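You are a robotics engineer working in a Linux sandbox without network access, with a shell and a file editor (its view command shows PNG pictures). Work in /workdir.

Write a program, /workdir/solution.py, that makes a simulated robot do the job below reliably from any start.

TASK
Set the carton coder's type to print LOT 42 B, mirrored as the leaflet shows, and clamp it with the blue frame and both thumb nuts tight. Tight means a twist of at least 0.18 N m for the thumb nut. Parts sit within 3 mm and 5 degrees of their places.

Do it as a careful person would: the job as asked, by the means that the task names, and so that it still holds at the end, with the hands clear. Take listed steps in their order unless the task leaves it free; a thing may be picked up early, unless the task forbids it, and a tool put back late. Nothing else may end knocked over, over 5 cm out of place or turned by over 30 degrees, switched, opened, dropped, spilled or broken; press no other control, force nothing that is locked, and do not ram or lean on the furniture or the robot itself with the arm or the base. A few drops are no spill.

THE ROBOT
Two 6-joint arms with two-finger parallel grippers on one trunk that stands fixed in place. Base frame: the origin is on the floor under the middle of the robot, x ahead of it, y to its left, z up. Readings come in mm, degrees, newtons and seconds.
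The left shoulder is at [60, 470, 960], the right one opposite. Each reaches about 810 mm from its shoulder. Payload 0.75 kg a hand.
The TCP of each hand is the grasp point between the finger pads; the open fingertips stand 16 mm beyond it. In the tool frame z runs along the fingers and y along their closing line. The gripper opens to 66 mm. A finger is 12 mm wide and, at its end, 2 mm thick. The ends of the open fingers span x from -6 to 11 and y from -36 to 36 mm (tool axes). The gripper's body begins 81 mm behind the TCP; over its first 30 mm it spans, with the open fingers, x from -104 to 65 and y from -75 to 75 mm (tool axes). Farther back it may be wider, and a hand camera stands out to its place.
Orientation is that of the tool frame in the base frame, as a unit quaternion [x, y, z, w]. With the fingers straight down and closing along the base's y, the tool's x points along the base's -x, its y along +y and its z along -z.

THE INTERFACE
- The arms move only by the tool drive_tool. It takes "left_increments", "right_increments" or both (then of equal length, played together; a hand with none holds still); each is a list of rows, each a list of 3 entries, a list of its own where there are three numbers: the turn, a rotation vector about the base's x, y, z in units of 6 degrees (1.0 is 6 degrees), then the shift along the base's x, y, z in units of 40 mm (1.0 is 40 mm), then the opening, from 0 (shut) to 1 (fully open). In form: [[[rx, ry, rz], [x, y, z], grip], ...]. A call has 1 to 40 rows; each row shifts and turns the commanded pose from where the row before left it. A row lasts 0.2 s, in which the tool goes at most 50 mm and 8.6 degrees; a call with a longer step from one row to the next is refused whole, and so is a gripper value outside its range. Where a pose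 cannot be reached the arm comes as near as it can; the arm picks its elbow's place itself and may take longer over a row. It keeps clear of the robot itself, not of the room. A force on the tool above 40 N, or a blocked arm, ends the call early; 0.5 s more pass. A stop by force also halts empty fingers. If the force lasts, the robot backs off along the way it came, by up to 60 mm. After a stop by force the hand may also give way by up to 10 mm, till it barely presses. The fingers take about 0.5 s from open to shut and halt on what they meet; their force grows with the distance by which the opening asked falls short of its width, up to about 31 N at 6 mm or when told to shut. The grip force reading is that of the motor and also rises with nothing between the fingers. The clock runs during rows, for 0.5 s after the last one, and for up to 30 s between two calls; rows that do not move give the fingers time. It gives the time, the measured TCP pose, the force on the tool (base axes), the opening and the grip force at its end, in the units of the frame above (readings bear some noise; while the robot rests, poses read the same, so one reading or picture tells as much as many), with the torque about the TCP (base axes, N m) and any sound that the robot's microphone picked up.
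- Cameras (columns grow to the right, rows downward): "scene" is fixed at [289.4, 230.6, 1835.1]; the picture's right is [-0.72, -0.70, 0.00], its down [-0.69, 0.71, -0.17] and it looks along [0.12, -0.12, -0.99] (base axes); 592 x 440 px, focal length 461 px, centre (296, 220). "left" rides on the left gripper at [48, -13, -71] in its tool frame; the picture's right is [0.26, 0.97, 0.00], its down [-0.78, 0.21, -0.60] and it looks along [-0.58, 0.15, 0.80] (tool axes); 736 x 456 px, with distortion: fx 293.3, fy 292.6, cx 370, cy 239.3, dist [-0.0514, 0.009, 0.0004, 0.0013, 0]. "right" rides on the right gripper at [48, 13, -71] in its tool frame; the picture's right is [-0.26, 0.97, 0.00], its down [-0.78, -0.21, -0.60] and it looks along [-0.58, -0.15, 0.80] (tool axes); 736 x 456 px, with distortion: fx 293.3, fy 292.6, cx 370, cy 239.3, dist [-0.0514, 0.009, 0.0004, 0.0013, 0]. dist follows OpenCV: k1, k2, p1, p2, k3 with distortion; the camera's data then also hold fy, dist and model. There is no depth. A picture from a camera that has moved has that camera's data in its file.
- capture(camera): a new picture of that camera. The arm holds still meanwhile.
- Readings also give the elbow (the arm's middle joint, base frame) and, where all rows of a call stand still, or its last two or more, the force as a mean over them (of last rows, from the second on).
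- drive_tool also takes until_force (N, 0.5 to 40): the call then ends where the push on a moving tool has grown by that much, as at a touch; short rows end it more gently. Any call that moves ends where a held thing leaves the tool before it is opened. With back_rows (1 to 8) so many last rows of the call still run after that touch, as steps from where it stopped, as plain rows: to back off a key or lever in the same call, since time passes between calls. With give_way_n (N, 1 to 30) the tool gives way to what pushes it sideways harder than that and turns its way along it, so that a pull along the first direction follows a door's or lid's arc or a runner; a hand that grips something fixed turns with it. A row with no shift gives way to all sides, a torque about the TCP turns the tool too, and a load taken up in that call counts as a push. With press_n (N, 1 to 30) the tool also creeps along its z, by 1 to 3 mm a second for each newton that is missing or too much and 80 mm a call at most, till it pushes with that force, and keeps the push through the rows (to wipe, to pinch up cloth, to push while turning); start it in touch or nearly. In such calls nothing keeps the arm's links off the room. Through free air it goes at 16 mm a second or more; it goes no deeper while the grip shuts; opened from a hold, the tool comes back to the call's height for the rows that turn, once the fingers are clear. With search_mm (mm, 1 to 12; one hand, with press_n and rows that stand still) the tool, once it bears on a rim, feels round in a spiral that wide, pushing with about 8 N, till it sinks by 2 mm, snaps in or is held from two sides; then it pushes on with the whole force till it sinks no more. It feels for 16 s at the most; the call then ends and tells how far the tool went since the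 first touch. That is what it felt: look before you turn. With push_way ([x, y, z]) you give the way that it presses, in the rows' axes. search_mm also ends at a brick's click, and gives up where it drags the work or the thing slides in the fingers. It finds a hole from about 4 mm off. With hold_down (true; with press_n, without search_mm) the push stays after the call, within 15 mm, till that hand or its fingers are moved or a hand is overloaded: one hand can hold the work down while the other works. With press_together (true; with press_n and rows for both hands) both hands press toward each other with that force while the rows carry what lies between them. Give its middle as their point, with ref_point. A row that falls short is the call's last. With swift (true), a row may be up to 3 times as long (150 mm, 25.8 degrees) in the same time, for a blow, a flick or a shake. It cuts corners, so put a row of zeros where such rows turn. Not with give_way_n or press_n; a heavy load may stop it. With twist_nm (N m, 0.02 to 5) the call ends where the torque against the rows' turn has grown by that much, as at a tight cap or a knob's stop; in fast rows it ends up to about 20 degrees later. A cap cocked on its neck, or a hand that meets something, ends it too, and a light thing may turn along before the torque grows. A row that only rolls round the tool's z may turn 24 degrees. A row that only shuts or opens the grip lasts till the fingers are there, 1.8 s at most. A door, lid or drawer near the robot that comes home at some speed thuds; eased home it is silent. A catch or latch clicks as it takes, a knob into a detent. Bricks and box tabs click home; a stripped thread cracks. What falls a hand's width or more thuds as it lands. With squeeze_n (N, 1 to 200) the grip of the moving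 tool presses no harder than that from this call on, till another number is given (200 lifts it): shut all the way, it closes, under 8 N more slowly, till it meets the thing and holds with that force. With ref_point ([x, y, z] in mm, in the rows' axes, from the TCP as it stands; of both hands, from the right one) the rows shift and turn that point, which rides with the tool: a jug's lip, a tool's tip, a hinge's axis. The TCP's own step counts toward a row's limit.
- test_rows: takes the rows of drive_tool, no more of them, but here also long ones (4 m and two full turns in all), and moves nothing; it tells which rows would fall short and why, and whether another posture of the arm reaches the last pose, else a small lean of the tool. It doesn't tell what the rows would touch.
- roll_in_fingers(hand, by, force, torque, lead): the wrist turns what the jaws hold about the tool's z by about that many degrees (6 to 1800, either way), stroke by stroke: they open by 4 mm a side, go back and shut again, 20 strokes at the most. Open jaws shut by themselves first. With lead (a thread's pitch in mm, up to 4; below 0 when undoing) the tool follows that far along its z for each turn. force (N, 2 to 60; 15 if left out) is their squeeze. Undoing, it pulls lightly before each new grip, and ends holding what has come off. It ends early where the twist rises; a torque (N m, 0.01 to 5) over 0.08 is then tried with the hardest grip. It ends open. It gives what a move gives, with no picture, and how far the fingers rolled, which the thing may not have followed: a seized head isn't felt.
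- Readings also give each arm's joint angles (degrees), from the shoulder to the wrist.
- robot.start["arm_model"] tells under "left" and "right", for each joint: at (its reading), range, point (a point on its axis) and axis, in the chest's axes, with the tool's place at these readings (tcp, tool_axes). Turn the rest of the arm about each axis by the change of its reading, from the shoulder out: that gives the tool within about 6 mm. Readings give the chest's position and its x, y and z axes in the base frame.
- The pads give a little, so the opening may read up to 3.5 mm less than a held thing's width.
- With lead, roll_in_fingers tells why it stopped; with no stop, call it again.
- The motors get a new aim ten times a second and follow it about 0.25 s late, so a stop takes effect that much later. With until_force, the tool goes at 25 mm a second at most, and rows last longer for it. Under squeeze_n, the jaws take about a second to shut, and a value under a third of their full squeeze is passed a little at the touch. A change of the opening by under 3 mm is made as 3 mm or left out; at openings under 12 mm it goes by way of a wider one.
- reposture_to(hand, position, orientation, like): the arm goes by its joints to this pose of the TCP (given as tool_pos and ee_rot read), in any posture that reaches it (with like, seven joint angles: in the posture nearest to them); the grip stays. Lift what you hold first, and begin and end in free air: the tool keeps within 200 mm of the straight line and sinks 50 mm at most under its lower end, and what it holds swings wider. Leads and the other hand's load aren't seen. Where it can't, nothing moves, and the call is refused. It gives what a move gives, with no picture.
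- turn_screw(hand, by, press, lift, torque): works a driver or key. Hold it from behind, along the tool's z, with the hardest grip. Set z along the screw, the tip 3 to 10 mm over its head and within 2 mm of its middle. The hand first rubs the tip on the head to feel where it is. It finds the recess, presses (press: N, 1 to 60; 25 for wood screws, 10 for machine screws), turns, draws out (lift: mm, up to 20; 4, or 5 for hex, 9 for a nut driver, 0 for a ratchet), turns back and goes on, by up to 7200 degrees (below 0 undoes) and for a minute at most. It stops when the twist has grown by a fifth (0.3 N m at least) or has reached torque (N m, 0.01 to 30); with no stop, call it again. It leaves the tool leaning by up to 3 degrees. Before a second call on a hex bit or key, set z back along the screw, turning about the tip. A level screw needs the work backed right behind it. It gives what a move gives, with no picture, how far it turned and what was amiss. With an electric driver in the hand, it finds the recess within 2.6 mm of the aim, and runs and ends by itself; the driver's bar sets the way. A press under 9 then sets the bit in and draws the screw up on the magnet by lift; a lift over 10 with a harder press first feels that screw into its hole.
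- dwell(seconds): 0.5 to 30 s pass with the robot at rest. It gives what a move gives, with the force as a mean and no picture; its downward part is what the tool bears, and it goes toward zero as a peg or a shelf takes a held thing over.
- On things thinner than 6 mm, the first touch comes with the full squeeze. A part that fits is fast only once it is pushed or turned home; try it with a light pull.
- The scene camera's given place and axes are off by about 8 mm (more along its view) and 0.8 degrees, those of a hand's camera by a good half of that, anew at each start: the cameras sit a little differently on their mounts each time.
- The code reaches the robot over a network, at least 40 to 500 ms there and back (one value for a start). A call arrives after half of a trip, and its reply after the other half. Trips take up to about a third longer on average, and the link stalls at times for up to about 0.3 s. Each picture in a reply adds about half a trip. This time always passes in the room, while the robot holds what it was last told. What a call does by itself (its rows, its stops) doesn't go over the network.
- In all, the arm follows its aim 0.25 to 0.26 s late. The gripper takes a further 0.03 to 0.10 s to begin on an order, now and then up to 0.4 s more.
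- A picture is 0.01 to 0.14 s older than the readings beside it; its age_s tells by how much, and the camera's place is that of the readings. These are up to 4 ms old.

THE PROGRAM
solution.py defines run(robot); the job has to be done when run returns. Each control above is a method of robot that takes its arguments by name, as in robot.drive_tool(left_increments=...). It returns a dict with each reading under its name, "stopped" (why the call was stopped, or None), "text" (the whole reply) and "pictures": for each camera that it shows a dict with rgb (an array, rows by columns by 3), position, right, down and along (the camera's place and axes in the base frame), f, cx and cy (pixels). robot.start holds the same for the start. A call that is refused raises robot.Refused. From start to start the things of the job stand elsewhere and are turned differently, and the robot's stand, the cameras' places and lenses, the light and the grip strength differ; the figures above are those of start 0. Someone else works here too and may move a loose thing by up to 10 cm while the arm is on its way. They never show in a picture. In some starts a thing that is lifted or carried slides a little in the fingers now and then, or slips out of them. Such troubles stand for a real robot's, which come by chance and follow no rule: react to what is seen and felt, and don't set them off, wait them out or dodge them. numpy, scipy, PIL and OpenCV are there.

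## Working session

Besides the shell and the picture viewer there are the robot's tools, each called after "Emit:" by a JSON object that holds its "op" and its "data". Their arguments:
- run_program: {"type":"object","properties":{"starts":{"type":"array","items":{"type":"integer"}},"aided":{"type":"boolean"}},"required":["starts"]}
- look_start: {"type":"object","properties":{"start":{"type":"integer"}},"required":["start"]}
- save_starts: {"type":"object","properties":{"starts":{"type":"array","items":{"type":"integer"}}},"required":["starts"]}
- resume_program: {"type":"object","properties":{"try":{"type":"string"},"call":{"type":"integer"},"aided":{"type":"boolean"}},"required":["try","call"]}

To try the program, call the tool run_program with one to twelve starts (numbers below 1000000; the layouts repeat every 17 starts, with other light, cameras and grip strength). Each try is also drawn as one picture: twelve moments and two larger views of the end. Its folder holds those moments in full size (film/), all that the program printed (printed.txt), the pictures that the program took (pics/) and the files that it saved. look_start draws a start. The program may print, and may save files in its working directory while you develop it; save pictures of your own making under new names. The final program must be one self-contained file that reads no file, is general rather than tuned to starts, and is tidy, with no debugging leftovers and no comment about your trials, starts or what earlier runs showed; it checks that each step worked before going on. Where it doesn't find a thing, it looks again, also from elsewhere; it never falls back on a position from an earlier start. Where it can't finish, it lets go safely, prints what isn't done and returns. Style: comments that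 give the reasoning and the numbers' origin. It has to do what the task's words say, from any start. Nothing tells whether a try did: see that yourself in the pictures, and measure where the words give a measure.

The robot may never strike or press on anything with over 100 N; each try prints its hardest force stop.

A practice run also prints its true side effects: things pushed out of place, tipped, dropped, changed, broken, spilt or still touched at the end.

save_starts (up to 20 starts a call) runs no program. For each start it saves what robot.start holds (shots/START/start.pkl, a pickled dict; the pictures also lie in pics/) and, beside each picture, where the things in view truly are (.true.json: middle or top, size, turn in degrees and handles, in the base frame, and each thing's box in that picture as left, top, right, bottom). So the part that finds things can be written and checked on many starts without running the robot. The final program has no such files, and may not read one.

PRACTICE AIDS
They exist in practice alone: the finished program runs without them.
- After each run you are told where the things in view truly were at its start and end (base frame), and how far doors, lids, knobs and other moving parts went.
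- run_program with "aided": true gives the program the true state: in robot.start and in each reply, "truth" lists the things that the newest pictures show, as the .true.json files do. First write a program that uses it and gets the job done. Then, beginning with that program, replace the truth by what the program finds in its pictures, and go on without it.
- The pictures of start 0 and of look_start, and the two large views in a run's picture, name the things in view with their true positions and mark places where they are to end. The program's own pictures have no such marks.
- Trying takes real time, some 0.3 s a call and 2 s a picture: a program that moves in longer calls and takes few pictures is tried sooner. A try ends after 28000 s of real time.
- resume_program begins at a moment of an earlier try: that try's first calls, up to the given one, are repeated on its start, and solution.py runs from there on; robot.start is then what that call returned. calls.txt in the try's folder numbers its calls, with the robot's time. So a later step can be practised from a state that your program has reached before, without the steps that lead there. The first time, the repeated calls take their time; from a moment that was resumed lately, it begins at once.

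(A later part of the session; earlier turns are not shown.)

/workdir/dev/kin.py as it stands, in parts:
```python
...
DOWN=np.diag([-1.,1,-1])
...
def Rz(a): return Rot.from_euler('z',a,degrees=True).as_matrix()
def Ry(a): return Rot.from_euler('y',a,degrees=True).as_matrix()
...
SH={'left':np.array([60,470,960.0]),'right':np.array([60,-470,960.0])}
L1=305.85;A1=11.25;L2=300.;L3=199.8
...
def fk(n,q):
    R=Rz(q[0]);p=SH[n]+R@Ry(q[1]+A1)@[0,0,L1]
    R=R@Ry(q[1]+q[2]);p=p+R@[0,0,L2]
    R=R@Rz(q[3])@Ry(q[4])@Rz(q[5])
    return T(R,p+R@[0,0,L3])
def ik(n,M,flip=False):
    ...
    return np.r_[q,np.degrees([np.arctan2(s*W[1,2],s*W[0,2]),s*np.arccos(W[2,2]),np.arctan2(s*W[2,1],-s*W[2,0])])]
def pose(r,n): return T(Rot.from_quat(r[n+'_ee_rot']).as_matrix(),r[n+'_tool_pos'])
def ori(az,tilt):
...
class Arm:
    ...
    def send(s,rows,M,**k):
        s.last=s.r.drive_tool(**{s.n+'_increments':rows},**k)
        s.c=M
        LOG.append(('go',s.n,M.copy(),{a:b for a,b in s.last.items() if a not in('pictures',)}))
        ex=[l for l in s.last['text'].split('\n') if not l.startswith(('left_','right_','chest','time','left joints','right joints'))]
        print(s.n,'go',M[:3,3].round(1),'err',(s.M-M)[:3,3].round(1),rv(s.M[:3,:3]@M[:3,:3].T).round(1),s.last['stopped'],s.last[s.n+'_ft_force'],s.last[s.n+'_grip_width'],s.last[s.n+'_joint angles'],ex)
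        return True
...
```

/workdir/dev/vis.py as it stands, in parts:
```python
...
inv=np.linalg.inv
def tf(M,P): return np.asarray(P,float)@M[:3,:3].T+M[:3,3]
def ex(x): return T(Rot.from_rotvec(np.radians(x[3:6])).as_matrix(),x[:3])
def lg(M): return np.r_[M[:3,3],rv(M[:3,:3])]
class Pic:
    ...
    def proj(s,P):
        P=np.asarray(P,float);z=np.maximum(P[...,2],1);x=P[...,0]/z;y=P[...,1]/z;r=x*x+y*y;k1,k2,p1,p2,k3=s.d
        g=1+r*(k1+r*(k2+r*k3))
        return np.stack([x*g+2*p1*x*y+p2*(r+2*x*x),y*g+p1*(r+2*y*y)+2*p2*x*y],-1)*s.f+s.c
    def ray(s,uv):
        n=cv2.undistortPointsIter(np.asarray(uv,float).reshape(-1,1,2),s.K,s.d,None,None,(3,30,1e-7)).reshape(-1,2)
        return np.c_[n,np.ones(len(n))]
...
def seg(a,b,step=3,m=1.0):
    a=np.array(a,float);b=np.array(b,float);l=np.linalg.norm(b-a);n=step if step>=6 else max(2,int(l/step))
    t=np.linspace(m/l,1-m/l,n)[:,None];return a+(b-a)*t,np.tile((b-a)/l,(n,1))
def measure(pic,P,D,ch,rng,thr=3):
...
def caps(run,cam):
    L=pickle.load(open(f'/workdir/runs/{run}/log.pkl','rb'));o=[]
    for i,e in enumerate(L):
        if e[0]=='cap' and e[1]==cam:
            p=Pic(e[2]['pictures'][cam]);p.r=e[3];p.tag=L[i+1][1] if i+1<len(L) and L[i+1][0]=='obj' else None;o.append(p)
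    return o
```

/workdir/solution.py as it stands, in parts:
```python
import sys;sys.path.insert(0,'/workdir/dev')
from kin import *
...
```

Emit:
{"op": "run_program", "data": {"starts": [9,23,32], "aided": true}}

```text
start 9: the program crashed; ended at 77 s after 81 calls; force stops 0; side effects: none; picture: runs/007_start9/film.png
truly, at the start (base frame, mm): letter b type block middle [295.0, 231.0, 763.0], turned 169.0 degrees; figure two type block middle [354.0, -110.0, 763.0], turned 30.0 degrees; figure four type block middle [287.0, 135.0, 763.0], turned 103.0 degrees; word lot type block middle [381.0, 327.0, 763.0], turned 0.0 degrees; clamp frame middle [309.0, -236.0, 764.0], turned -64.0 degrees; thumb nut middle [506.0, 94.0, 761.0], turned 140.0 degrees; thumb nut middle [284.0, 84.0, 761.0], turned 2.0 degrees; figure seven type block middle [336.0, -8.0, 771.0], turned -96.0 degrees; type holder middle [463.0, -90.0, 771.0], turned -96.0 degrees; frame rest middle [309.0, -236.0, 755.0], turned -64.0 degrees; figure one type block middle [344.0, 83.0, 771.0], turned -96.0 degrees; letter a type block middle [356.0, 197.0, 771.0], turned -96.0 degrees; type board middle [346.0, 98.0, 753.0], turned -96.0 degrees; rear open box tuck flap middle [669.0, -199.0, 921.0], turned to 62.0 degrees (shut 10.0, open 80.0); leaflet middle [480.0, -411.0, 882.0], turned -141.0 degrees; rear open box lid middle [688.0, -198.0, 865.0], turned to 115.0 degrees (shut 0.0, open 115.0)
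truly, at the end (base frame, mm): letter b type block middle [295.0, 231.0, 763.0], turned 169.0 degrees; figure two type block middle [354.0, -110.0, 763.0], turned 30.0 degrees; figure four type block middle [287.0, 135.0, 763.0], turned 103.0 degrees; word lot type block middle [381.0, 327.0, 763.0], turned 0.0 degrees; clamp frame middle [309.0, -236.0, 764.0], turned -64.0 degrees; thumb nut middle [506.0, 94.0, 761.0], turned 140.0 degrees; thumb nut middle [284.0, 84.0, 761.0], turned 2.0 degrees; type holder middle [463.0, -90.0, 771.0], turned -96.0 degrees; figure seven type block middle [336.0, -8.0, 771.0], turned -96.0 degrees; figure one type block middle [344.0, 83.0, 771.0], turned -96.0 degrees; type board middle [346.0, 98.0, 753.0], turned -96.0 degrees; letter a type block middle [356.0, 197.0, 771.0], turned -96.0 degrees; marker pen middle [603.0, 145.0, 758.0], turned 2.0 degrees; marker cap middle [600.0, 197.0, 758.0], turned 2.0 degrees; packing slip middle [698.0, 53.0, 750.0], turned 89.0 degrees; rear open box tuck flap middle [669.0, -199.0, 921.0], turned to 62.0 degrees (shut 10.0, open 80.0)
truly, parts that move: rear open box tuck flap turns from 10 (shut) to 80 (open) degrees: 62 at the start, 62 to 62 on the way, 62 at the end; rear open box lid turns from 0 (shut) to 115 (open) degrees: 115 at the start, 115 to 115 on the way, 115 at the end
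Traceback (most recent call last):
  File "solution.py", line 31, in run
    A.goj(h+[-60,0,150],ori(180+np.sign(A.n=='right')*60-30,0),g=g);A.go(A.c[:3,3],A.c[:3,:3],extra=2);A.cap();LOG.append(('obj','g'))
                                ~~~~~~~^^^^^^^^^^^^^^
numpy._core._exceptions._UFuncNoLoopError: ufunc 'sign' did not contain a loop with signature matching types <class 'numpy.dtypes.BoolDType'> -> None

start 23: the program crashed; ended at 88 s after 81 calls; force stops 0; side effects: none; picture: runs/007_start23/film.png
truly, at the start (base frame, mm): letter b type block middle [504.0, 185.0, 768.0], turned 17.0 degrees; figure two type block middle [546.0, 148.0, 762.0], turned 44.0 degrees; figure four type block middle [568.0, 174.0, 768.0], turned 179.0 degrees; word lot type block middle [330.0, 2.0, 768.0], turned -169.0 degrees; clamp frame middle [416.0, -115.0, 770.0], turned -81.0 degrees; thumb nut middle [584.0, 123.0, 767.0], turned 147.0 degrees; thumb nut middle [460.0, 43.0, 767.0], turned -114.0 degrees; figure one type block middle [417.0, 155.0, 776.0], turned -101.0 degrees; letter a type block middle [439.0, 267.0, 776.0], turned -101.0 degrees; type board middle [420.0, 169.0, 759.0], turned -101.0 degrees; figure seven type block middle [400.0, 65.0, 776.0], turned -101.0 degrees; type holder middle [519.0, -28.0, 776.0], turned -101.0 degrees; frame rest middle [416.0, -115.0, 761.0], turned -81.0 degrees; marker pen middle [681.0, 193.0, 764.0], turned -3.0 degrees; marker cap middle [682.0, 245.0, 763.0], turned -3.0 degrees; leaflet middle [506.0, -350.0, 887.0], turned -146.0 degrees
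truly, at the end (base frame, mm): letter b type block middle [504.0, 185.0, 768.0], turned 17.0 degrees; figure two type block middle [546.0, 148.0, 762.0], turned 44.0 degrees; figure four type block middle [568.0, 174.0, 768.0], turned 179.0 degrees; word lot type block middle [330.0, 2.0, 768.0], turned -169.0 degrees; clamp frame middle [416.0, -115.0, 770.0], turned -81.0 degrees; thumb nut middle [584.0, 123.0, 767.0], turned 147.0 degrees; thumb nut middle [460.0, 43.0, 767.0], turned -114.0 degrees; type holder middle [519.0, -28.0, 776.0], turned -101.0 degrees; figure seven type block middle [400.0, 65.0, 776.0], turned -101.0 degrees; figure one type block middle [417.0, 155.0, 776.0], turned -101.0 degrees; type board middle [420.0, 169.0, 759.0], turned -101.0 degrees; frame rest middle [416.0, -115.0, 761.0], turned -81.0 degrees; letter a type block middle [439.0, 267.0, 776.0], turned -101.0 degrees; marker pen middle [681.0, 193.0, 764.0], turned -3.0 degrees; marker cap middle [682.0, 245.0, 763.0], turned -3.0 degrees; rear open box tuck flap middle [714.0, -156.0, 926.0], turned to 62.0 degrees (shut 10.0, open 80.0)
truly, parts that move: rear open box tuck flap turns from 10 (shut) to 80 (open) degrees: 62 at the start, 62 to 62 on the way, 62 at the end; rear open box lid turns from 0 (shut) to 115 (open) degrees: 115 at the start, 115 to 115 on the way, 115 at the end
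Traceback (most recent call last):
  File "solution.py", line 31, in run
    A.goj(h+[-60,0,150],ori(180+np.sign(A.n=='right')*60-30,0),g=g);A.go(A.c[:3,3],A.c[:3,:3],extra=2);A.cap();LOG.append(('obj','g'))
                                ~~~~~~~^^^^^^^^^^^^^^
numpy._core._exceptions._UFuncNoLoopError: ufunc 'sign' did not contain a loop with signature matching types <class 'numpy.dtypes.BoolDType'> -> None

start 32: the program crashed; ended at 102 s after 81 calls; force stops 0; side effects: none; picture: runs/007_start32/film.png
truly, at the start (base frame, mm): letter b type block middle [361.0, 170.0, 754.0], turned -128.0 degrees; figure two type block middle [296.0, -67.0, 748.0], turned 169.0 degrees; figure four type block middle [353.0, 32.0, 754.0], turned 86.0 degrees; word lot type block middle [477.0, 292.0, 754.0], turned -167.0 degrees; clamp frame middle [250.0, -191.0, 755.0], turned -94.0 degrees; thumb nut middle [395.0, 117.0, 752.0], turned -105.0 degrees; thumb nut middle [397.0, 236.0, 752.0], turned -132.0 degrees; type holder middle [423.0, -62.0, 762.0], turned -96.0 degrees; letter a type block middle [316.0, 225.0, 762.0], turned -96.0 degrees; figure seven type block middle [296.0, 20.0, 762.0], turned -96.0 degrees; frame rest middle [250.0, -191.0, 746.0], turned -94.0 degrees; figure one type block middle [305.0, 111.0, 762.0], turned -96.0 degrees; type board middle [306.0, 126.0, 744.0], turned -96.0 degrees; rear open box tuck flap middle [628.0, -172.0, 912.0], turned to 62.0 degrees (shut 10.0, open 80.0); leaflet middle [439.0, -384.0, 873.0], turned -141.0 degrees; marker cap middle [560.0, 225.0, 749.0], turned 2.0 degrees
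truly, at the end (base frame, mm): letter b type block middle [361.0, 170.0, 754.0], turned -128.0 degrees; figure two type block middle [296.0, -67.0, 748.0], turned 169.0 degrees; figure four type block middle [353.0, 32.0, 754.0], turned 86.0 degrees; word lot type block middle [477.0, 292.0, 754.0], turned -167.0 degrees; clamp frame middle [250.0, -191.0, 755.0], turned -94.0 degrees; thumb nut middle [395.0, 117.0, 752.0], turned -105.0 degrees; thumb nut middle [397.0, 236.0, 752.0], turned -132.0 degrees; type holder middle [423.0, -62.0, 762.0], turned -96.0 degrees; figure seven type block middle [296.0, 20.0, 762.0], turned -96.0 degrees; figure one type block middle [305.0, 111.0, 762.0], turned -96.0 degrees; type board middle [306.0, 126.0, 744.0], turned -96.0 degrees; frame rest middle [250.0, -191.0, 746.0], turned -94.0 degrees; letter a type block middle [316.0, 225.0, 762.0], turned -96.0 degrees; marker pen middle [564.0, 172.0, 749.0], turned 2.0 degrees; rear open box tuck flap middle [628.0, -172.0, 912.0], turned to 62.0 degrees (shut 10.0, open 80.0); rear open box lid middle [648.0, -171.0, 856.0], turned to 115.0 degrees (shut 0.0, open 115.0)
truly, parts that move: rear open box tuck flap turns from 10 (shut) to 80 (open) degrees: 62 at the start, 62 to 62 on the way, 62 at the end; rear open box lid turns from 0 (shut) to 115 (open) degrees: 115 at the start, 115 to 115 on the way, 115 at the end
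Traceback (most recent call last):
  File "solution.py", line 31, in run
    A.goj(h+[-60,0,150],ori(180+np.sign(A.n=='right')*60-30,0),g=g);A.go(A.c[:3,3],A.c[:3,:3],extra=2);A.cap();LOG.append(('obj','g'))
                                ~~~~~~~^^^^^^^^^^^^^^
numpy._core._exceptions._UFuncNoLoopError: ufunc 'sign' did not contain a loop with signature matching types <class 'numpy.dtypes.BoolDType'> -> None
```

Emit:
{"op": "save_starts", "data": {"starts": [17,18,19,20,21,22,23,24,25,26,27,28,29,30,31,32,33,44,61,78]}}

```text
shots/17: start.pkl, pics/000_scene.true.json, pics/000_right.true.json, pics/000_left.true.json
shots/18: start.pkl, pics/000_scene.true.json, pics/000_right.true.json, pics/000_left.true.json
shots/19: start.pkl, pics/000_scene.true.json, pics/000_right.true.json, pics/000_left.true.json
shots/20: start.pkl, pics/000_scene.true.json, pics/000_right.true.json, pics/000_left.true.json
shots/21: start.pkl, pics/000_scene.true.json, pics/000_right.true.json, pics/000_left.true.json
shots/22: start.pkl, pics/000_scene.true.json, pics/000_right.true.json, pics/000_left.true.json
shots/23: start.pkl, pics/000_scene.true.json, pics/000_right.true.json, pics/000_left.true.json
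shots/24: start.pkl, pics/000_scene.true.json, pics/000_right.true.json, pics/000_left.true.json
shots/25: start.pkl, pics/000_scene.true.json, pics/000_right.true.json, pics/000_left.true.json
shots/26: start.pkl, pics/000_scene.true.json, pics/000_right.true.json, pics/000_left.true.json
shots/27: start.pkl, pics/000_scene.true.json, pics/000_right.true.json, pics/000_left.true.json
shots/28: start.pkl, pics/000_scene.true.json, pics/000_right.true.json, pics/000_left.true.json
shots/29: start.pkl, pics/000_scene.true.json, pics/000_right.true.json, pics/000_left.true.json
shots/30: start.pkl, pics/000_scene.true.json, pics/000_right.true.json, pics/000_left.true.json
shots/31: start.pkl, pics/000_scene.true.json, pics/000_right.true.json, pics/000_left.true.json
shots/32: start.pkl, pics/000_scene.true.json, pics/000_right.true.json, pics/000_left.true.json
shots/33: start.pkl, pics/000_scene.true.json, pics/000_right.true.json, pics/000_left.true.json
shots/44: start.pkl, pics/000_scene.true.json, pics/000_right.true.json, pics/000_left.true.json
shots/61: start.pkl, pics/000_scene.true.json, pics/000_right.true.json, pics/000_left.true.json
shots/78: start.pkl, pics/000_scene.true.json, pics/000_right.true.json, pics/000_left.true.json
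```

Emit:
{"op": "save_starts", "data": {"starts": [34,35,36,37,38,39,40,41,42,43,45,46,47,48,49,50,95,112,63,64]}}

```text
shots/34: start.pkl, pics/000_scene.true.json, pics/000_right.true.json, pics/000_left.true.json
shots/35: start.pkl, pics/000_scene.true.json, pics/000_right.true.json, pics/000_left.true.json
shots/36: start.pkl, pics/000_scene.true.json, pics/000_right.true.json, pics/000_left.true.json
shots/37: start.pkl, pics/000_scene.true.json, pics/000_right.true.json, pics/000_left.true.json
shots/38: start.pkl, pics/000_scene.true.json, pics/000_right.true.json, pics/000_left.true.json
shots/39: start.pkl, pics/000_scene.true.json, pics/000_right.true.json, pics/000_left.true.json
shots/40: start.pkl, pics/000_scene.true.json, pics/000_right.true.json, pics/000_left.true.json
shots/41: start.pkl, pics/000_scene.true.json, pics/000_right.true.json, pics/000_left.true.json
shots/42: start.pkl, pics/000_scene.true.json, pics/000_right.true.json, pics/000_left.true.json
shots/43: start.pkl, pics/000_scene.true.json, pics/000_right.true.json, pics/000_left.true.json
shots/45: start.pkl, pics/000_scene.true.json, pics/000_right.true.json, pics/000_left.true.json
shots/46: start.pkl, pics/000_scene.true.json, pics/000_right.true.json, pics/000_left.true.json
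shots/47: start.pkl, pics/000_scene.true.json, pics/000_right.true.json, pics/000_left.true.json
shots/48: start.pkl, pics/000_scene.true.json, pics/000_right.true.json, pics/000_left.true.json
shots/49: start.pkl, pics/000_scene.true.json, pics/000_right.true.json, pics/000_left.true.json
shots/50: start.pkl, pics/000_scene.true.json, pics/000_right.true.json, pics/000_left.true.json
shots/95: start.pkl, pics/000_scene.true.json, pics/000_right.true.json, pics/000_left.true.json
shots/112: start.pkl, pics/000_scene.true.json, pics/000_right.true.json, pics/000_left.true.json
shots/63: start.pkl, pics/000_scene.true.json, pics/000_right.true.json, pics/000_left.true.json
shots/64: start.pkl, pics/000_scene.true.json, pics/000_right.true.json, pics/000_left.true.json
```

```bash
cd /workdir; sed -i "s/np.sign(A.n=='right')/(A.n=='right')/" solution.py; cat > dev/truth.py <<'E'
import json,glob
def things(s):
    T={}
    for c in ['scene','left','right']:
        for t in json.load(open(f'/workdir/shots/{s}/pics/000_{c}.true.json'))['things']: T[(t['name'],tuple(t['centre']))]=t
    return list(T.values())
STARTS=sorted(int(p.split('/')[-1]) for p in glob.glob('/workdir/shots/*'))
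E
cat > dev/dry.py <<'E'
import sys,os,runpy;sys.path.insert(0,'/workdir/dev')
from kin import *
from truth import *
class Fake:
    class Refused(Exception):pass
    def __init__(s,n):
        s.start=pickle.load(open(f'/workdir/shots/{n}/start.pkl','rb'));s.start['truth']=things(n);s.M={h:T(DOWN,s.start[h+'_tool_pos']) for h in SH};s.g={h:66 for h in SH}
    def rep(s):
        r=dict(s.start)
        for h,M in s.M.items(): r[h+'_tool_pos']=list(M[:3,3]);r[h+'_ee_rot']=list(Rot.from_matrix(M[:3,:3]).as_quat());r[h+'_grip_width']=s.g[h]
        return r
    def drive_tool(s,**k):
        for h in SH:
            rows=k.get(h+'_increments',[]);assert len(rows)<=40
            for a,b,g in rows: s.M[h]=T(Rot.from_rotvec(np.radians(a)*6).as_matrix()@s.M[h][:3,:3],s.M[h][:3,3]+np.array(b)*40);s.g[h]=66*g
        return s.rep()
    def __getattr__(s,n): return lambda **k:s.rep()
f=os.path.abspath('solution.py');os.makedirs('/workdir/tmp/dry',exist_ok=True);os.chdir('/workdir/tmp/dry')
runpy.run_path(f)['run'](Fake(int(sys.argv[1])));print('dry ok')
E
python3 dev/dry.py 9; cat > tmp/r.py <<'E'
import sys;sys.path.insert(0,'dev')
from vis import *
from truth import *
for s in sorted(STARTS,key=lambda s:(s%17,s)):
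    t=[t for t in things(s) if t['name']=='type holder'][0];H=T(Rz(t['yaw']),t['centre'])@T(p=[-45,0,0])
    d=lambda x,n:int(np.linalg.norm((tf(H,[x,0,0])-SH[n])[:2]))
    print(s%17,s,[int(v) for v in t['centre']],int(t['yaw']),'L',d(-70,'left'),d(0,'left'),d(70,'left'),'R',d(-70,'right'),d(0,'right'),d(70,'right'),end=' | ' if s<34 else '\n')
E
python3 tmp/r.py
```

```text
dry ok
0 0 [523, -39, 772] -91 L 609 656 706 R 717 664 615 | 0 17 [523, -39, 768] -91 L 609 656 706 R 717 664 615 | 0 34 [472, -88, 775] -91 L 606 658 713 R 646 593 544
1 1 [502, -118, 770] -90 L 647 700 755 R 643 594 549 | 1 18 [502, -118, 767] -90 L 647 700 755 R 643 594 549 | 1 35 [502, -118, 781] -89 L 646 699 755 R 641 593 550
2 2 [484, -78, 767] -82 L 595 654 714 R 649 604 563 | 2 19 [484, -77, 775] -82 L 595 653 713 R 650 604 564 | 2 36 [484, -78, 778] -82 L 595 654 714 R 649 604 563
3 3 [482, -179, 772] -98 L 691 740 793 R 596 544 496 | 3 20 [483, -178, 778] -98 L 691 740 792 R 597 545 497 | 3 37 [482, -179, 776] -98 L 691 740 793 R 596 544 496
4 4 [529, -143, 780] -82 L 674 732 793 R 632 593 560 | 4 21 [522, -93, 777] -82 L 632 690 749 R 663 620 583 | 4 38 [522, -93, 767] -82 L 632 690 749 R 663 620 583
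5 5 [515, 3, 781] -86 L 569 618 671 R 738 687 639 | 5 22 [511, 53, 768] -86 L 536 582 632 R 776 723 673 | 5 39 [511, 53, 778] -86 L 536 582 632 R 776 723 673
6 6 [461, -68, 771] -101 L 599 641 688 R 666 605 547 | 6 23 [519, -28, 776] -101 L 616 651 692 R 734 674 616 | 6 40 [528, -40, 775] -56 L 578 647 716 R 662 643 632
7 7 [531, -65, 777] -88 L 628 678 732 R 698 650 605 | 7 24 [531, -65, 769] -88 L 628 678 732 R 698 650 605 | 7 41 [531, -65, 763] -88 L 628 678 732 R 698 650 605
8 8 [465, -59, 780] -85 L 572 628 687 R 657 607 561 | 8 25 [533, -253, 781] -85 L 764 824 886 R 569 537 512 | 8 42 [465, -59, 772] -85 L 572 628 687 R 657 607 561
9 9 [463, -90, 771] -96 L 608 657 708 R 645 588 535 | 9 26 [463, -90, 770] -96 L 608 657 708 R 645 588 535 | 9 43 [463, -90, 770] -96 L 608 657 708 R 645 588 535
10 10 [591, -69, 770] -57 L 644 712 781 R 683 670 664 | 10 27 [642, -627, 780] -102 L 1156 1207 1261 R 607 602 604 | 10 44 [451, -75, 775] -102 L 599 641 687 R 655 594 534
10 61 [591, -69, 772] -57 L 644 712 781 R 683 670 664Traceback (most recent call last):
  File "/workdir/tmp/r.py", line 5, in <module>
    t=[t for t in things(s) if t['name']=='type holder'][0];H=T(Rz(t['yaw']),t['centre'])@T(p=[-45,0,0])
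      ~~~~~~~~~~~~~~~~~~~~~~~~~~~~~~~~~~~~~~~~~~~~~~~~~~^^^
IndexError: list index out of range
```

Emit:
{"op": "run_program", "data": {"starts": [9,23], "aided": true}}

```text
start 9: the program ran to its end; ended at 207 s after 206 calls; force stops 0; side effects: none; picture: runs/010_start9/film.png
truly, at the start (base frame, mm): letter b type block middle [295.0, 231.0, 763.0], turned 169.0 degrees; figure two type block middle [354.0, -110.0, 763.0], turned 30.0 degrees; figure four type block middle [287.0, 135.0, 763.0], turned 103.0 degrees; word lot type block middle [381.0, 327.0, 763.0], turned 0.0 degrees; clamp frame middle [309.0, -236.0, 764.0], turned -64.0 degrees; thumb nut middle [506.0, 94.0, 761.0], turned 140.0 degrees; thumb nut middle [284.0, 84.0, 761.0], turned 2.0 degrees; figure seven type block middle [336.0, -8.0, 771.0], turned -96.0 degrees; type holder middle [463.0, -90.0, 771.0], turned -96.0 degrees; frame rest middle [309.0, -236.0, 755.0], turned -64.0 degrees; figure one type block middle [344.0, 83.0, 771.0], turned -96.0 degrees; letter a type block middle [356.0, 197.0, 771.0], turned -96.0 degrees; type board middle [346.0, 98.0, 753.0], turned -96.0 degrees; rear open box tuck flap middle [669.0, -199.0, 921.0], turned to 62.0 degrees (shut 10.0, open 80.0); leaflet middle [480.0, -411.0, 882.0], turned -141.0 degrees; rear open box lid middle [688.0, -198.0, 865.0], turned to 115.0 degrees (shut 0.0, open 115.0)
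truly, at the end (base frame, mm): letter b type block middle [295.0, 231.0, 763.0], turned 169.0 degrees; figure two type block middle [354.0, -110.0, 763.0], turned 30.0 degrees; figure four type block middle [287.0, 135.0, 763.0], turned 103.0 degrees; word lot type block middle [381.0, 327.0, 763.0], turned 0.0 degrees; clamp frame middle [309.0, -236.0, 764.0], turned -64.0 degrees; thumb nut middle [506.0, 94.0, 761.0], turned 140.0 degrees; thumb nut middle [284.0, 84.0, 761.0], turned 2.0 degrees; leaflet middle [480.0, -411.0, 882.0], turned -141.0 degrees; letter a type block middle [356.0, 197.0, 771.0], turned -96.0 degrees; frame rest middle [309.0, -236.0, 755.0], turned -64.0 degrees
truly, parts that move: rear open box tuck flap turns from 10 (shut) to 80 (open) degrees: 62 at the start, 62 to 62 on the way, 62 at the end; rear open box lid turns from 0 (shut) to 115 (open) degrees: 115 at the start, 115 to 115 on the way, 115 at the end; rear open box right dust flap turns from 0 (shut) to 150 (open) degrees: 112 at the start, 112 to 112 on the way, 112 at the end

start 23: the program ran to its end; ended at 223 s after 202 calls; force stops 0; side effects: none; picture: runs/010_start23/film.png
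truly, at the start (base frame, mm): letter b type block middle [504.0, 185.0, 768.0], turned 17.0 degrees; figure two type block middle [546.0, 148.0, 762.0], turned 44.0 degrees; figure four type block middle [568.0, 174.0, 768.0], turned 179.0 degrees; word lot type block middle [330.0, 2.0, 768.0], turned -169.0 degrees; clamp frame middle [416.0, -115.0, 770.0], turned -81.0 degrees; thumb nut middle [584.0, 123.0, 767.0], turned 147.0 degrees; thumb nut middle [460.0, 43.0, 767.0], turned -114.0 degrees; figure one type block middle [417.0, 155.0, 776.0], turned -101.0 degrees; letter a type block middle [439.0, 267.0, 776.0], turned -101.0 degrees; type board middle [420.0, 169.0, 759.0], turned -101.0 degrees; figure seven type block middle [400.0, 65.0, 776.0], turned -101.0 degrees; type holder middle [519.0, -28.0, 776.0], turned -101.0 degrees; frame rest middle [416.0, -115.0, 761.0], turned -81.0 degrees; marker pen middle [681.0, 193.0, 764.0], turned -3.0 degrees; marker cap middle [682.0, 245.0, 763.0], turned -3.0 degrees; leaflet middle [506.0, -350.0, 887.0], turned -146.0 degrees
truly, at the end (base frame, mm): letter b type block middle [504.0, 185.0, 768.0], turned 17.0 degrees; figure two type block middle [546.0, 148.0, 762.0], turned 44.0 degrees; figure four type block middle [568.0, 174.0, 768.0], turned 179.0 degrees; word lot type block middle [330.0, 2.0, 768.0], turned -169.0 degrees; clamp frame middle [416.0, -115.0, 770.0], turned -81.0 degrees; thumb nut middle [584.0, 123.0, 767.0], turned 147.0 degrees; thumb nut middle [460.0, 43.0, 767.0], turned -114.0 degrees; letter a type block middle [439.0, 267.0, 776.0], turned -101.0 degrees; leaflet middle [506.0, -350.0, 887.0], turned -146.0 degrees; figure one type block middle [417.0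, 155.0, 776.0], turned -101.0 degrees; type board middle [420.0, 169.0, 759.0], turned -101.0 degrees
truly, parts that move: rear open box tuck flap turns from 10 (shut) to 80 (open) degrees: 62 at the start, 62 to 62 on the way, 62 at the end; rear open box lid turns from 0 (shut) to 115 (open) degrees: 115 at the start, 115 to 115 on the way, 115 at the end; rear open box right dust flap turns from 0 (shut) to 150 (open) degrees: 112 at the start, 112 to 112 on the way, 112 at the end
```

Emit:
{"op": "save_starts", "data": {"starts": [100,101,102,103,104,105,106,107,108,109,110,111,113,114,115,116,117,118,119,120]}}

```text
shots/100: start.pkl, pics/000_scene.true.json, pics/000_right.true.json, pics/000_left.true.json
shots/101: start.pkl, pics/000_scene.true.json, pics/000_right.true.json, pics/000_left.true.json
shots/102: start.pkl, pics/000_scene.true.json, pics/000_right.true.json, pics/000_left.true.json
shots/103: start.pkl, pics/000_scene.true.json, pics/000_right.true.json, pics/000_left.true.json
shots/104: start.pkl, pics/000_scene.true.json, pics/000_right.true.json, pics/000_left.true.json
shots/105: start.pkl, pics/000_scene.true.json, pics/000_right.true.json, pics/000_left.true.json
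shots/106: start.pkl, pics/000_scene.true.json, pics/000_right.true.json, pics/000_left.true.json
shots/107: start.pkl, pics/000_scene.true.json, pics/000_right.true.json, pics/000_left.true.json
shots/108: start.pkl, pics/000_scene.true.json, pics/000_right.true.json, pics/000_left.true.json
shots/109: start.pkl, pics/000_scene.true.json, pics/000_right.true.json, pics/000_left.true.json
shots/110: start.pkl, pics/000_scene.true.json, pics/000_right.true.json, pics/000_left.true.json
shots/111: start.pkl, pics/000_scene.true.json, pics/000_right.true.json, pics/000_left.true.json
shots/113: start.pkl, pics/000_scene.true.json, pics/000_right.true.json, pics/000_left.true.json
shots/114: start.pkl, pics/000_scene.true.json, pics/000_right.true.json, pics/000_left.true.json
shots/115: start.pkl, pics/000_scene.true.json, pics/000_right.true.json, pics/000_left.true.json
shots/116: start.pkl, pics/000_scene.true.json, pics/000_right.true.json, pics/000_left.true.json
shots/117: start.pkl, pics/000_scene.true.json, pics/000_right.true.json, pics/000_left.true.json
shots/118: start.pkl, pics/000_scene.true.json, pics/000_right.true.json, pics/000_left.true.json
shots/119: start.pkl, pics/000_scene.true.json, pics/000_right.true.json, pics/000_left.true.json
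shots/120: start.pkl, pics/000_scene.true.json, pics/000_right.true.json, pics/000_left.true.json
```

Emit:
{"op": "save_starts", "data": {"starts": [121,122,123,124,125,126,127,128,129,130,131,132,133,134,135,136,137,138,139,140]}}

```text
shots/121: start.pkl, pics/000_scene.true.json, pics/000_right.true.json, pics/000_left.true.json
shots/122: start.pkl, pics/000_scene.true.json, pics/000_right.true.json, pics/000_left.true.json
shots/123: start.pkl, pics/000_scene.true.json, pics/000_right.true.json, pics/000_left.true.json
shots/124: start.pkl, pics/000_scene.true.json, pics/000_right.true.json, pics/000_left.true.json
shots/125: start.pkl, pics/000_scene.true.json, pics/000_right.true.json, pics/000_left.true.json
shots/126: start.pkl, pics/000_scene.true.json, pics/000_right.true.json, pics/000_left.true.json
shots/127: start.pkl, pics/000_scene.true.json, pics/000_right.true.json, pics/000_left.true.json
shots/128: start.pkl, pics/000_scene.true.json, pics/000_right.true.json, pics/000_left.true.json
shots/129: start.pkl, pics/000_scene.true.json, pics/000_right.true.json, pics/000_left.true.json
shots/130: start.pkl, pics/000_scene.true.json, pics/000_right.true.json, pics/000_left.true.json
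shots/131: start.pkl, pics/000_scene.true.json, pics/000_right.true.json, pics/000_left.true.json
shots/132: start.pkl, pics/000_scene.true.json, pics/000_right.true.json, pics/000_left.true.json
shots/133: start.pkl, pics/000_scene.true.json, pics/000_right.true.json, pics/000_left.true.json
shots/134: start.pkl, pics/000_scene.true.json, pics/000_right.true.json, pics/000_left.true.json
shots/135: start.pkl, pics/000_scene.true.json, pics/000_right.true.json, pics/000_left.true.json
shots/136: start.pkl, pics/000_scene.true.json, pics/000_right.true.json, pics/000_left.true.json
shots/137: start.pkl, pics/000_scene.true.json, pics/000_right.true.json, pics/000_left.true.json
shots/138: start.pkl, pics/000_scene.true.json, pics/000_right.true.json, pics/000_left.true.json
shots/139: start.pkl, pics/000_scene.true.json, pics/000_right.true.json, pics/000_left.true.json
shots/140: start.pkl, pics/000_scene.true.json, pics/000_right.true.json, pics/000_left.true.json
```

Emit:
{"op": "save_starts", "data": {"starts": [141,142,143,144,145,146,147,148,149,150,151,152,153,154,155,156,157,158,159,160]}}

```text
shots/141: start.pkl, pics/000_scene.true.json, pics/000_right.true.json, pics/000_left.true.json
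shots/142: start.pkl, pics/000_scene.true.json, pics/000_right.true.json, pics/000_left.true.json
shots/143: start.pkl, pics/000_scene.true.json, pics/000_right.true.json, pics/000_left.true.json
shots/144: start.pkl, pics/000_scene.true.json, pics/000_right.true.json, pics/000_left.true.json
shots/145: start.pkl, pics/000_scene.true.json, pics/000_right.true.json, pics/000_left.true.json
shots/146: start.pkl, pics/000_scene.true.json, pics/000_right.true.json, pics/000_left.true.json
shots/147: start.pkl, pics/000_scene.true.json, pics/000_right.true.json, pics/000_left.true.json
shots/148: start.pkl, pics/000_scene.true.json, pics/000_right.true.json, pics/000_left.true.json
shots/149: start.pkl, pics/000_scene.true.json, pics/000_right.true.json, pics/000_left.true.json
shots/150: start.pkl, pics/000_scene.true.json, pics/000_right.true.json, pics/000_left.true.json
shots/151: start.pkl, pics/000_scene.true.json, pics/000_right.true.json, pics/000_left.true.json
shots/152: start.pkl, pics/000_scene.true.json, pics/000_right.true.json, pics/000_left.true.json
shots/153: start.pkl, pics/000_scene.true.json, pics/000_right.true.json, pics/000_left.true.json
shots/154: start.pkl, pics/000_scene.true.json, pics/000_right.true.json, pics/000_left.true.json
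shots/155: start.pkl, pics/000_scene.true.json, pics/000_right.true.json, pics/000_left.true.json
shots/156: start.pkl, pics/000_scene.true.json, pics/000_right.true.json, pics/000_left.true.json
shots/157: start.pkl, pics/000_scene.true.json, pics/000_right.true.json, pics/000_left.true.json
shots/158: start.pkl, pics/000_scene.true.json, pics/000_right.true.json, pics/000_left.true.json
shots/159: start.pkl, pics/000_scene.true.json, pics/000_right.true.json, pics/000_left.true.json
shots/160: start.pkl, pics/000_scene.true.json, pics/000_right.true.json, pics/000_left.true.json
```

```bash
cd /workdir; cat > tmp/r.py <<'E'
import sys;sys.path.insert(0,'dev')
from vis import *
from truth import *
G={}
for s in sorted(STARTS,key=lambda s:(s%17,s)):
    t=[t for t in things(s) if t['name']=='type holder']
    if not t: print('none',s);continue
    t=t[0]
    for k in G:
        if k[0]==s%17 and abs(k[1]-t['centre'][0])<4 and abs(k[2]-t['centre'][1])<4: G[k].append(s);break
    else: G[(s%17,int(t['centre'][0]),int(t['centre'][1]),int(t['yaw']))]=[s]
for k,v in G.items():
    H=T(Rz(k[3]),[k[1],k[2],0])@T(p=[-45,0,0])
    d=lambda x,n:int(np.linalg.norm((tf(H,[x,0,0])-SH[n])[:2]))
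    far=max(min(np.linalg.norm((t['centre']-SH[n])[:2]) for n in SH) for t in things(v[0]) if any(w in t['name'] for w in ['four','two','letter b','lot','nut','clamp']))
    print(*k,'L',d(-70,'left'),d(70,'left'),'R',d(-70,'right'),d(70,'right'),'part',int(far),*v)
E
python3 tmp/r.py
```

```text
none 78
0 523 -39 -91 L 609 706 R 717 615 part 586 0 17 102 119 153
0 472 -88 -91 L 606 713 R 646 544 part 516 34 136
1 502 -118 -90 L 647 755 R 643 549 part 618 1 18 35 103 120 137 154
2 484 -78 -82 L 595 714 R 649 563 part 554 2 19 36 104 121 138 155
3 482 -179 -98 L 691 793 R 596 496 part 659 3 20 37 105 122 139 156
4 529 -143 -82 L 674 793 R 632 560 part 573 4
4 522 -93 -82 L 632 749 R 663 583 part 592 21 38 106 123 140 157
5 515 3 -86 L 569 671 R 738 639 part 554 5
5 511 53 -86 L 536 632 R 776 673 part 529 22 39 107 124 141 158
6 461 -68 -101 L 599 688 R 666 547 part 605 6 108 125 142 159
6 519 -28 -101 L 616 692 R 734 616 part 628 23
6 528 -40 -56 L 578 716 R 662 632 part 577 40
7 531 -65 -88 L 628 732 R 698 605 part 579 7 24 41 109 126 143
7 487 -217 -88 L 711 830 R 560 484 part 615 160
8 465 -59 -85 L 572 687 R 657 561 part 448 8 42 110 127 144
8 533 -253 -85 L 764 886 R 569 512 part 628 25
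9 463 -90 -96 L 608 708 R 645 535 part 583 9 26 43 111 128 145
10 591 -69 -57 L 644 781 R 683 664 part 569 10 61 146
10 642 -627 -102 L 1156 1261 R 607 604 part 702 27
10 451 -75 -102 L 599 687 R 655 534 part 552 44 129
10 510 -37 -102 L 616 693 R 722 603 part 583 95
10 660 -84 -57 L 705 840 R 722 713 part 628 112
11 508 58 -86 L 530 627 R 778 674 part 507 11 28 45 113 130 147
12 545 3 -84 L 589 692 R 754 662 part 589 12 131 148
12 501 -52 -84 L 591 704 R 683 592 part 600 29 46 63 114
13 552 -27 -88 L 619 717 R 741 646 part 588 13
13 506 -129 -88 L 655 767 R 634 547 part 575 30 47 64 115 132 149
14 472 5 -94 L 546 639 R 724 608 part 558 14 31 48 133
14 519 -48 -94 L 617 709 R 711 605 part 626 116 150
15 473 -67 -96 L 599 695 R 669 558 part 560 15 49 100 117 134 151
15 423 -62 -96 L 561 663 R 643 525 part 526 32
16 491 -16 -81 L 556 670 R 701 611 part 561 16 33 50 101 118 135 152
```

```bash
cd /workdir; cat >> dev/vis.py <<'E'
def rect(x0,x1,y0,y1,z,n=(30,12),inside=True):
    c=[(x0,y0),(x1,y0),(x1,y1),(x0,y1)];o=[]
    z=np.broadcast_to(z,4)
    for i in range(4):
        P,D=seg((*c[i],z[i]),(*c[(i+1)%4],z[i]),n[i%2],2);o.append((P,D if inside else -D))
    return np.vstack([a for a,b in o]),np.vstack([b for a,b in o])
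def fit(p,M,modf,rngs,thr=6):
    for rng in rngs:
        mod=modf(inv(M)[:3,3]);ms=[measure(p,tf(M,P),D@M[:3,:3].T,ch,rng,thr) for P,D,ch in mod]
        P=np.vstack([m[0] for m in mod]);uv,n,ok=[np.concatenate(a) for a in zip(*ms)]
        s=least_squares(lambda x:np.r_[((p.proj(tf(M@ex(x),P[ok]))-uv[ok])*n[ok]).sum(1),x*0.03*rng],np.zeros(6),loss='cauchy',f_scale=max(0.4,rng/8));M=M@ex(s.x)
    return M,uv,n,ok,np.median(np.abs(s.fun)),s.jac.T@s.jac
def search(p,M,modf,R=44):
    best=(-1e9,M);G={}
    sh=np.stack(np.meshgrid(np.arange(-R,R+1,2.),np.arange(-R,R+1,2.)),-1).reshape(-1,1,2)
    for a in (-4,-2,0,2,4):
        Ma=M@T(Rz(a));sc=0
        for P,D,ch in modf(inv(Ma)[:3,3]):
            if ch not in G:
                b=cv2.GaussianBlur(p.ch[ch],(0,0),1.8);g=np.dstack([cv2.Sobel(b,5,1,0),cv2.Sobel(b,5,0,1)])/8;G[ch]=g/(np.linalg.norm(g,axis=2)[...,None]+5)*(p.mask==0)[...,None]
            uv=p.proj(tf(Ma,P));t=p.proj(tf(Ma,P+.1*D))-uv;t/=np.linalg.norm(t,axis=1)[:,None];n=np.c_[t[:,1],-t[:,0]]
            sc=sc+(cv2.remap(G[ch],(uv+sh).astype(np.float32),None,0)*n).sum((1,2))
        i=sc.argmax()
        if sc[i]>best[0]:
            c=p.proj(Ma[:3,3]);r=p.ray([c,c+sh[i,0]]);r/=np.linalg.norm(r,axis=1)[:,None]
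            best=(sc[i],T(Rot.from_rotvec(np.cross(*r)).as_matrix())@Ma)
    return best[1]
def qread(r,n):
    q=np.array(r[n+'_joint angles'])[[0,1,3,4,5,6]]
    return q*[-1,1,1,-1,1,-1] if n=='left' else q
def setmask(PS):
    med=np.percentile(np.array([p.ch['g'] for p in PS if p.tag!='g']),85,axis=0)
    mask=cv2.dilate((med<85).astype(np.uint8),np.ones((11,11)))
    for p in PS:p.mask=mask
def hmodel(cam,g=(101.85,39.95,83,21.07,22.2,0,0,4)):
    px,py,bx,by,bz,ox,oy,pz=g[:8]
    z=np.where([cam[1]<-py,cam[0]>px,cam[1]>py,cam[0]<-px],0,pz)
    return [rect(-px,px,-py,py,z,inside=False)+('r',),rect(-bx+ox,bx+ox,-by+oy,by+oy,bz)+('r',)]
E
cat > tmp/c1.py <<'E'
import sys;sys.path.insert(0,'dev')
from vis import *
from truth import *
out={}
for run,s,n in [('005_start3',3,'right'),('010_start9',9,'left'),('010_start9',9,'right'),('010_start23',23,'left'),('010_start23',23,'right')]:
    PS=caps(run,n)
    if s==3: PS=PS[:17];setmask(PS+caps('004_start3','right')[:33])
    else: setmask(PS);PS=[p for p in PS if p.tag=='h']
    t=[t for t in things(s) if t['name']=='type holder'][0];H=T(Rz(t['yaw']),t['centre'])@T(p=[-45,0,-22])
    D=[]
    for p in PS:
        f=fit(p,search(p,inv(p.C)@H,hmodel),hmodel,[10,6,4,3,2])
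        if f[4]<0.2 and f[3].sum()>80: D.append((ik(n,pose(p.r,n)),pose(p.r,n),p.C,f[0],f[5],p.r))
    print(run,n,len(PS),len(D));out[s,n]=(H,D)
    E=[inv(d[1])@d[2] for d in D];print(np.mean([lg(e) for e in E],0),np.std([lg(e) for e in E],0))
pickle.dump(out,open('tmp/c1.pkl','wb'))
E
python3 tmp/c1.py
```

```text
005_start3 right 17 16
[ 46.94  12.47 -71.37 -25.69 -33.34 100.77] [0.15 0.15 0.18 0.09 0.06 0.05]
010_start9 left 26 25
[ 49.13 -12.   -70.01 -31.16 -23.97  72.3 ] [0.21 0.14 0.14 0.05 0.07 0.04]
010_start9 right 26 26
[ 46.94  12.4  -71.36 -25.72 -33.31 100.66] [0.18 0.13 0.14 0.06 0.08 0.05]
010_start23 left 26 23
[ 49.17 -12.04 -69.97 -31.18 -23.96  72.46] [0.19 0.13 0.14 0.05 0.07 0.05]
010_start23 right 26 25
[ 46.92  12.44 -71.4  -25.68 -33.37 100.82] [0.12 0.13 0.14 0.06 0.06 0.05]
```

```bash
cd /workdir; cat > tmp/c2.py <<'E'
import sys;sys.path.insert(0,'dev')
from vis import *
out=pickle.load(open('tmp/c1.pkl','rb'))
MOUNT={'left':ex([49.15,-12.02,-70.0,-31.17,-23.97,72.38]),'right':ex([46.93,12.44,-71.38,-25.7,-33.34,100.75])}
def levers(n,q):
    R=Rz(q[0]);a2=R[:,1];p1=SH[n];p2=p1+R@Ry(q[1]+A1)@[0,0,L1]
    R=R@Ry(q[1]+q[2]);p3=p2+R@[0,0,L2];a4=R[:,2];R=R@Rz(q[3]);a5=R[:,1];R=R@Ry(q[4])@Rz(q[5])
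    ms=[(1.0,(p1+p2)/2),(1.0,(p2+p3)/2),(0.5,p3),(0.9,p3+R@[-8,0,90])]
    tq=lambda a,p,k:sum(m*np.cross(c-p,[0,0,-9.81e-3])@a for m,c in ms[k:])
    return np.array([0,tq(a2,p1,0),tq(a2,p2,1),tq(a4,p3,3),tq(a5,p3,3),tq(R[:,2],p3,3)])
mounts={}
for (s,n),(H,D) in out.items():
  for mode in (0,1):
    tq=[levers(n,d[0]) for d in D]
    def errs(x):
        o=[];Hh=T(p=x[18:21])@H@T(Rz(x[21]));E=MOUNT[n]@ex(x[12:18])
        for d,t in zip(D,tq):
            M=d[3]@T(p=[0,0,22.2]);M[:3,3]*=1+x[22]/100
            o.append(lg(inv(Hh@T(p=[0,0,22.2]))@fk(n,d[0]+x[:6]+mode*x[6:12]*t)@E@M))
        return np.array(o)
    sg=np.r_[[3]*6,1,.3,.3,1,1,1,[5]*3,[.6]*3,.5,.5,.5,.3,3]
    r=least_squares(lambda x:np.r_[(errs(x)/[.3,.3,.3,.15,.15,.1]).ravel(),x/sg],np.zeros(23),loss='soft_l1')
    x=r.x;print(s,n,'off',x[:6],'k',x[6:12],'mount',x[12:18],'H',x[18:],'res',errs(x).std(0))
    mounts[s,n]=(MOUNT[n]@ex(x[12:18]),x)
pickle.dump(mounts,open('tmp/c2.pkl','wb'))
E
python3 tmp/c2.py
```

```text
3 right off [-0.15 -0.23  0.21  0.43 -0.6   0.55] k [ 0. -0. -0.  0. -0. -0.] mount [-5.13  2.13 -5.7   0.47  0.    0.09] H [1.67 0.39 0.19 0.24 0.36] res [3.65 0.13 0.13 0.07 0.07 0.04]
3 right off [-0.14 -0.26  0.24  0.43 -0.6   0.56] k [ 0.    0.    0.    0.06 -0.1   0.02] mount [-5.13  2.09 -5.64  0.47  0.    0.09] H [1.52 0.38 0.21 0.24 0.35] res [3.65 0.13 0.13 0.07 0.08 0.04]
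9 left off [ 0.28 -0.01  0.13 -1.62 -1.07  1.6 ] k [ 0. -0.  0.  0.  0.  0.] mount [-1.79  0.03 -0.47 -0.05 -0.05  0.06] H [ 0.6  -2.8  -0.09  0.01  0.09] res [0.2  0.21 0.33 0.11 0.1  0.06]
9 left off [ 0.29 -0.01  0.03 -1.63 -1.06  1.61] k [-0.    0.    0.02 -0.09 -0.12  0.13] mount [-1.8   0.18 -0.69 -0.06 -0.04  0.07] H [ 0.6  -2.67  0.11  0.01  0.07] res [0.2  0.2  0.33 0.11 0.1  0.06]
9 right off [-0.99 -0.1   0.24  2.43  0.01 -2.2 ] k [-0. -0. -0.  0.  0.  0.] mount [-4.35 -0.4   6.28  0.3   0.24  0.13] H [ 0.39  0.34 -0.24  0.12  0.07] res [2.21 0.33 0.71 0.18 0.23 0.12]
9 right off [-0.98 -0.37  0.38  2.42  0.01 -2.19] k [ 0.    0.02 -0.01 -0.04 -0.15  0.05] mount [-4.37 -0.34  6.18  0.29  0.25  0.14] H [0.15 0.11 0.05 0.11 0.01] res [2.24 0.33 0.69 0.19 0.23 0.12]
23 left off [ 0.22 -0.05  0.26 -0.26 -0.04  0.91] k [ 0.  0. -0.  0. -0.  0.] mount [ 2.89  5.46 -0.39  0.3   0.51  0.34] H [-0.3   0.3  -0.1  -0.03  0.19] res [0.26 0.18 0.43 0.14 0.18 0.06]
23 left off [ 0.22  0.13  0.22 -0.26  0.    0.92] k [-0.   -0.01 -0.01 -0.16 -0.23 -0.09] mount [ 2.87  5.73 -0.92  0.29  0.52  0.34] H [-0.23  0.24  0.03 -0.03  0.22] res [0.24 0.19 0.46 0.14 0.17 0.06]
23 right off [-0.05  0.21 -0.35  0.71 -2.13  1.96] k [-0. -0. -0.  0. -0. -0.] mount [ 1.15  3.48  3.8  -0.27  0.56  0.47] H [ 5.9   0.99  0.13  0.26 -0.34] res [4.65 0.27 0.62 0.15 0.21 0.14]
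23 right off [-0.04  0.35 -2.12  0.77 -2.17  1.84] k [-0.   -0.02  0.35 -0.29 -0.59 -0.02] mount [ 1.1   3.88  3.35 -0.28  0.55  0.46] H [ 4.98  0.85  0.43  0.41 -0.52] res [4.61 0.27 0.58 0.16 0.19 0.15]
```

```bash
cd /workdir; python3 - <<'E'
s=open('tmp/c2.py').read()
s=s.replace("for mode in (0,1):","for mode in (0,0,1):").replace("mode*x[6:12]*t","mode*(x[6:12]*t+x[23:29]*np.tanh(t/0.05)*[0,0,0,1,1,1])").replace(".3,3]",".3,3,[.5]*6]").replace("zeros(23)","zeros(29)")
s=s.replace("x=r.x;print(","x=r.x;bad=np.abs(errs(x)[:,0]-np.median(errs(x)[:,0]))>2\n    if bad.any(): print('drop',np.where(bad));D=[d for d,b in zip(D,bad) if not b];continue\n    print(")
open('tmp/c2.py','w').write(s)
E
python3 tmp/c2.py | uniq
```

```text
drop (array([11]),)
3 right off [-0.15 -0.23  0.22  0.42 -0.6   0.55] k [ 0. -0.  0.  0.  0. -0.] mount [-5.08  2.09 -5.68  0.47 -0.    0.08] H [1.76 0.39 0.17 0.23 0.37 0.   0.   0.   0.   0.   0.  ] res [0.12 0.13 0.13 0.06 0.08 0.04]
3 right off [-0.14 -0.29  0.31  0.42 -0.61  0.57] k [-0.    0.   -0.01  0.18  0.01 -0.  ] mount [-5.1   2.02 -5.61  0.48 -0.    0.08] H [ 1.56  0.38  0.17  0.23  0.39 -0.   -0.    0.   -0.01 -0.02 -0.  ] res [0.11 0.12 0.13 0.07 0.08 0.04]
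9 left off [ 0.28 -0.01  0.13 -1.62 -1.07  1.6 ] k [ 0.  0.  0. -0.  0.  0.] mount [-1.79  0.03 -0.47 -0.05 -0.05  0.06] H [ 0.6  -2.8  -0.09  0.01  0.09  0.    0.    0.    0.    0.    0.  ] res [0.2  0.21 0.33 0.11 0.1  0.06]
9 left off [ 0.29  0.    0.01 -1.63 -1.11  1.61] k [-0.    0.    0.02 -0.03 -0.17  0.01] mount [-1.81  0.19 -0.68 -0.06 -0.04  0.07] H [ 0.6  -2.65  0.12  0.01  0.05 -0.   -0.   -0.   -0.02  0.06  0.02] res [0.2  0.21 0.32 0.11 0.1  0.06]
drop (array([23]),)
9 right off [-0.99 -0.12  0.26  2.43 -0.01 -2.18] k [ 0. -0. -0.  0. -0. -0.] mount [-4.34 -0.38  6.3   0.31  0.24  0.13] H [ 0.48  0.44 -0.35  0.09  0.17  0.    0.    0.    0.    0.    0.  ] res [0.31 0.19 0.5  0.15 0.16 0.08]
9 right off [-0.98 -0.45  0.57  2.41  0.02 -2.13] k [-0.    0.02 -0.05 -0.2  -0.04 -0.  ] mount [-4.35 -0.28  6.05  0.3   0.26  0.14] H [ 0.25  0.24  0.01  0.06  0.2  -0.    0.    0.    0.04 -0.02  0.02] res [0.3  0.2  0.45 0.16 0.17 0.08]
23 left off [ 0.22 -0.05  0.26 -0.26 -0.04  0.91] k [ 0.  0.  0. -0.  0. -0.] mount [ 2.89  5.46 -0.39  0.3   0.51  0.34] H [-0.3   0.3  -0.1  -0.03  0.19  0.    0.    0.    0.    0.    0.  ] res [0.26 0.18 0.43 0.14 0.18 0.06]
23 left off [ 0.22  0.13  0.21 -0.26 -0.01  0.91] k [ 0.   -0.01 -0.01 -0.14 -0.23 -0.  ] mount [ 2.87  5.72 -0.91  0.29  0.52  0.34] H [-0.23  0.23  0.03 -0.03  0.21 -0.    0.    0.   -0.    0.01 -0.02] res [0.24 0.19 0.45 0.14 0.17 0.06]
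drop (array([12, 16, 20, 21]),)
23 right off [ 0.03  0.19 -0.3   0.65 -2.09  2.04] k [-0.  0.  0.  0. -0.  0.] mount [ 1.53  3.7   3.54 -0.24  0.51  0.43] H [ 5.14  0.95  0.12  0.29 -0.24  0.    0.    0.    0.    0.    0.  ] res [0.29 0.25 0.6  0.2  0.19 0.14]
23 right off [ 0.06  0.12 -1.35  0.68 -2.1   1.96] k [-0.   -0.01  0.24 -0.06 -0.7   0.01] mount [ 1.47  3.94  3.18 -0.27  0.51  0.43] H [ 4.12  0.84  0.48  0.42 -0.26  0.    0.    0.    0.    0.04  0.  ] res [0.29 0.25 0.58 0.19 0.17 0.15]
```

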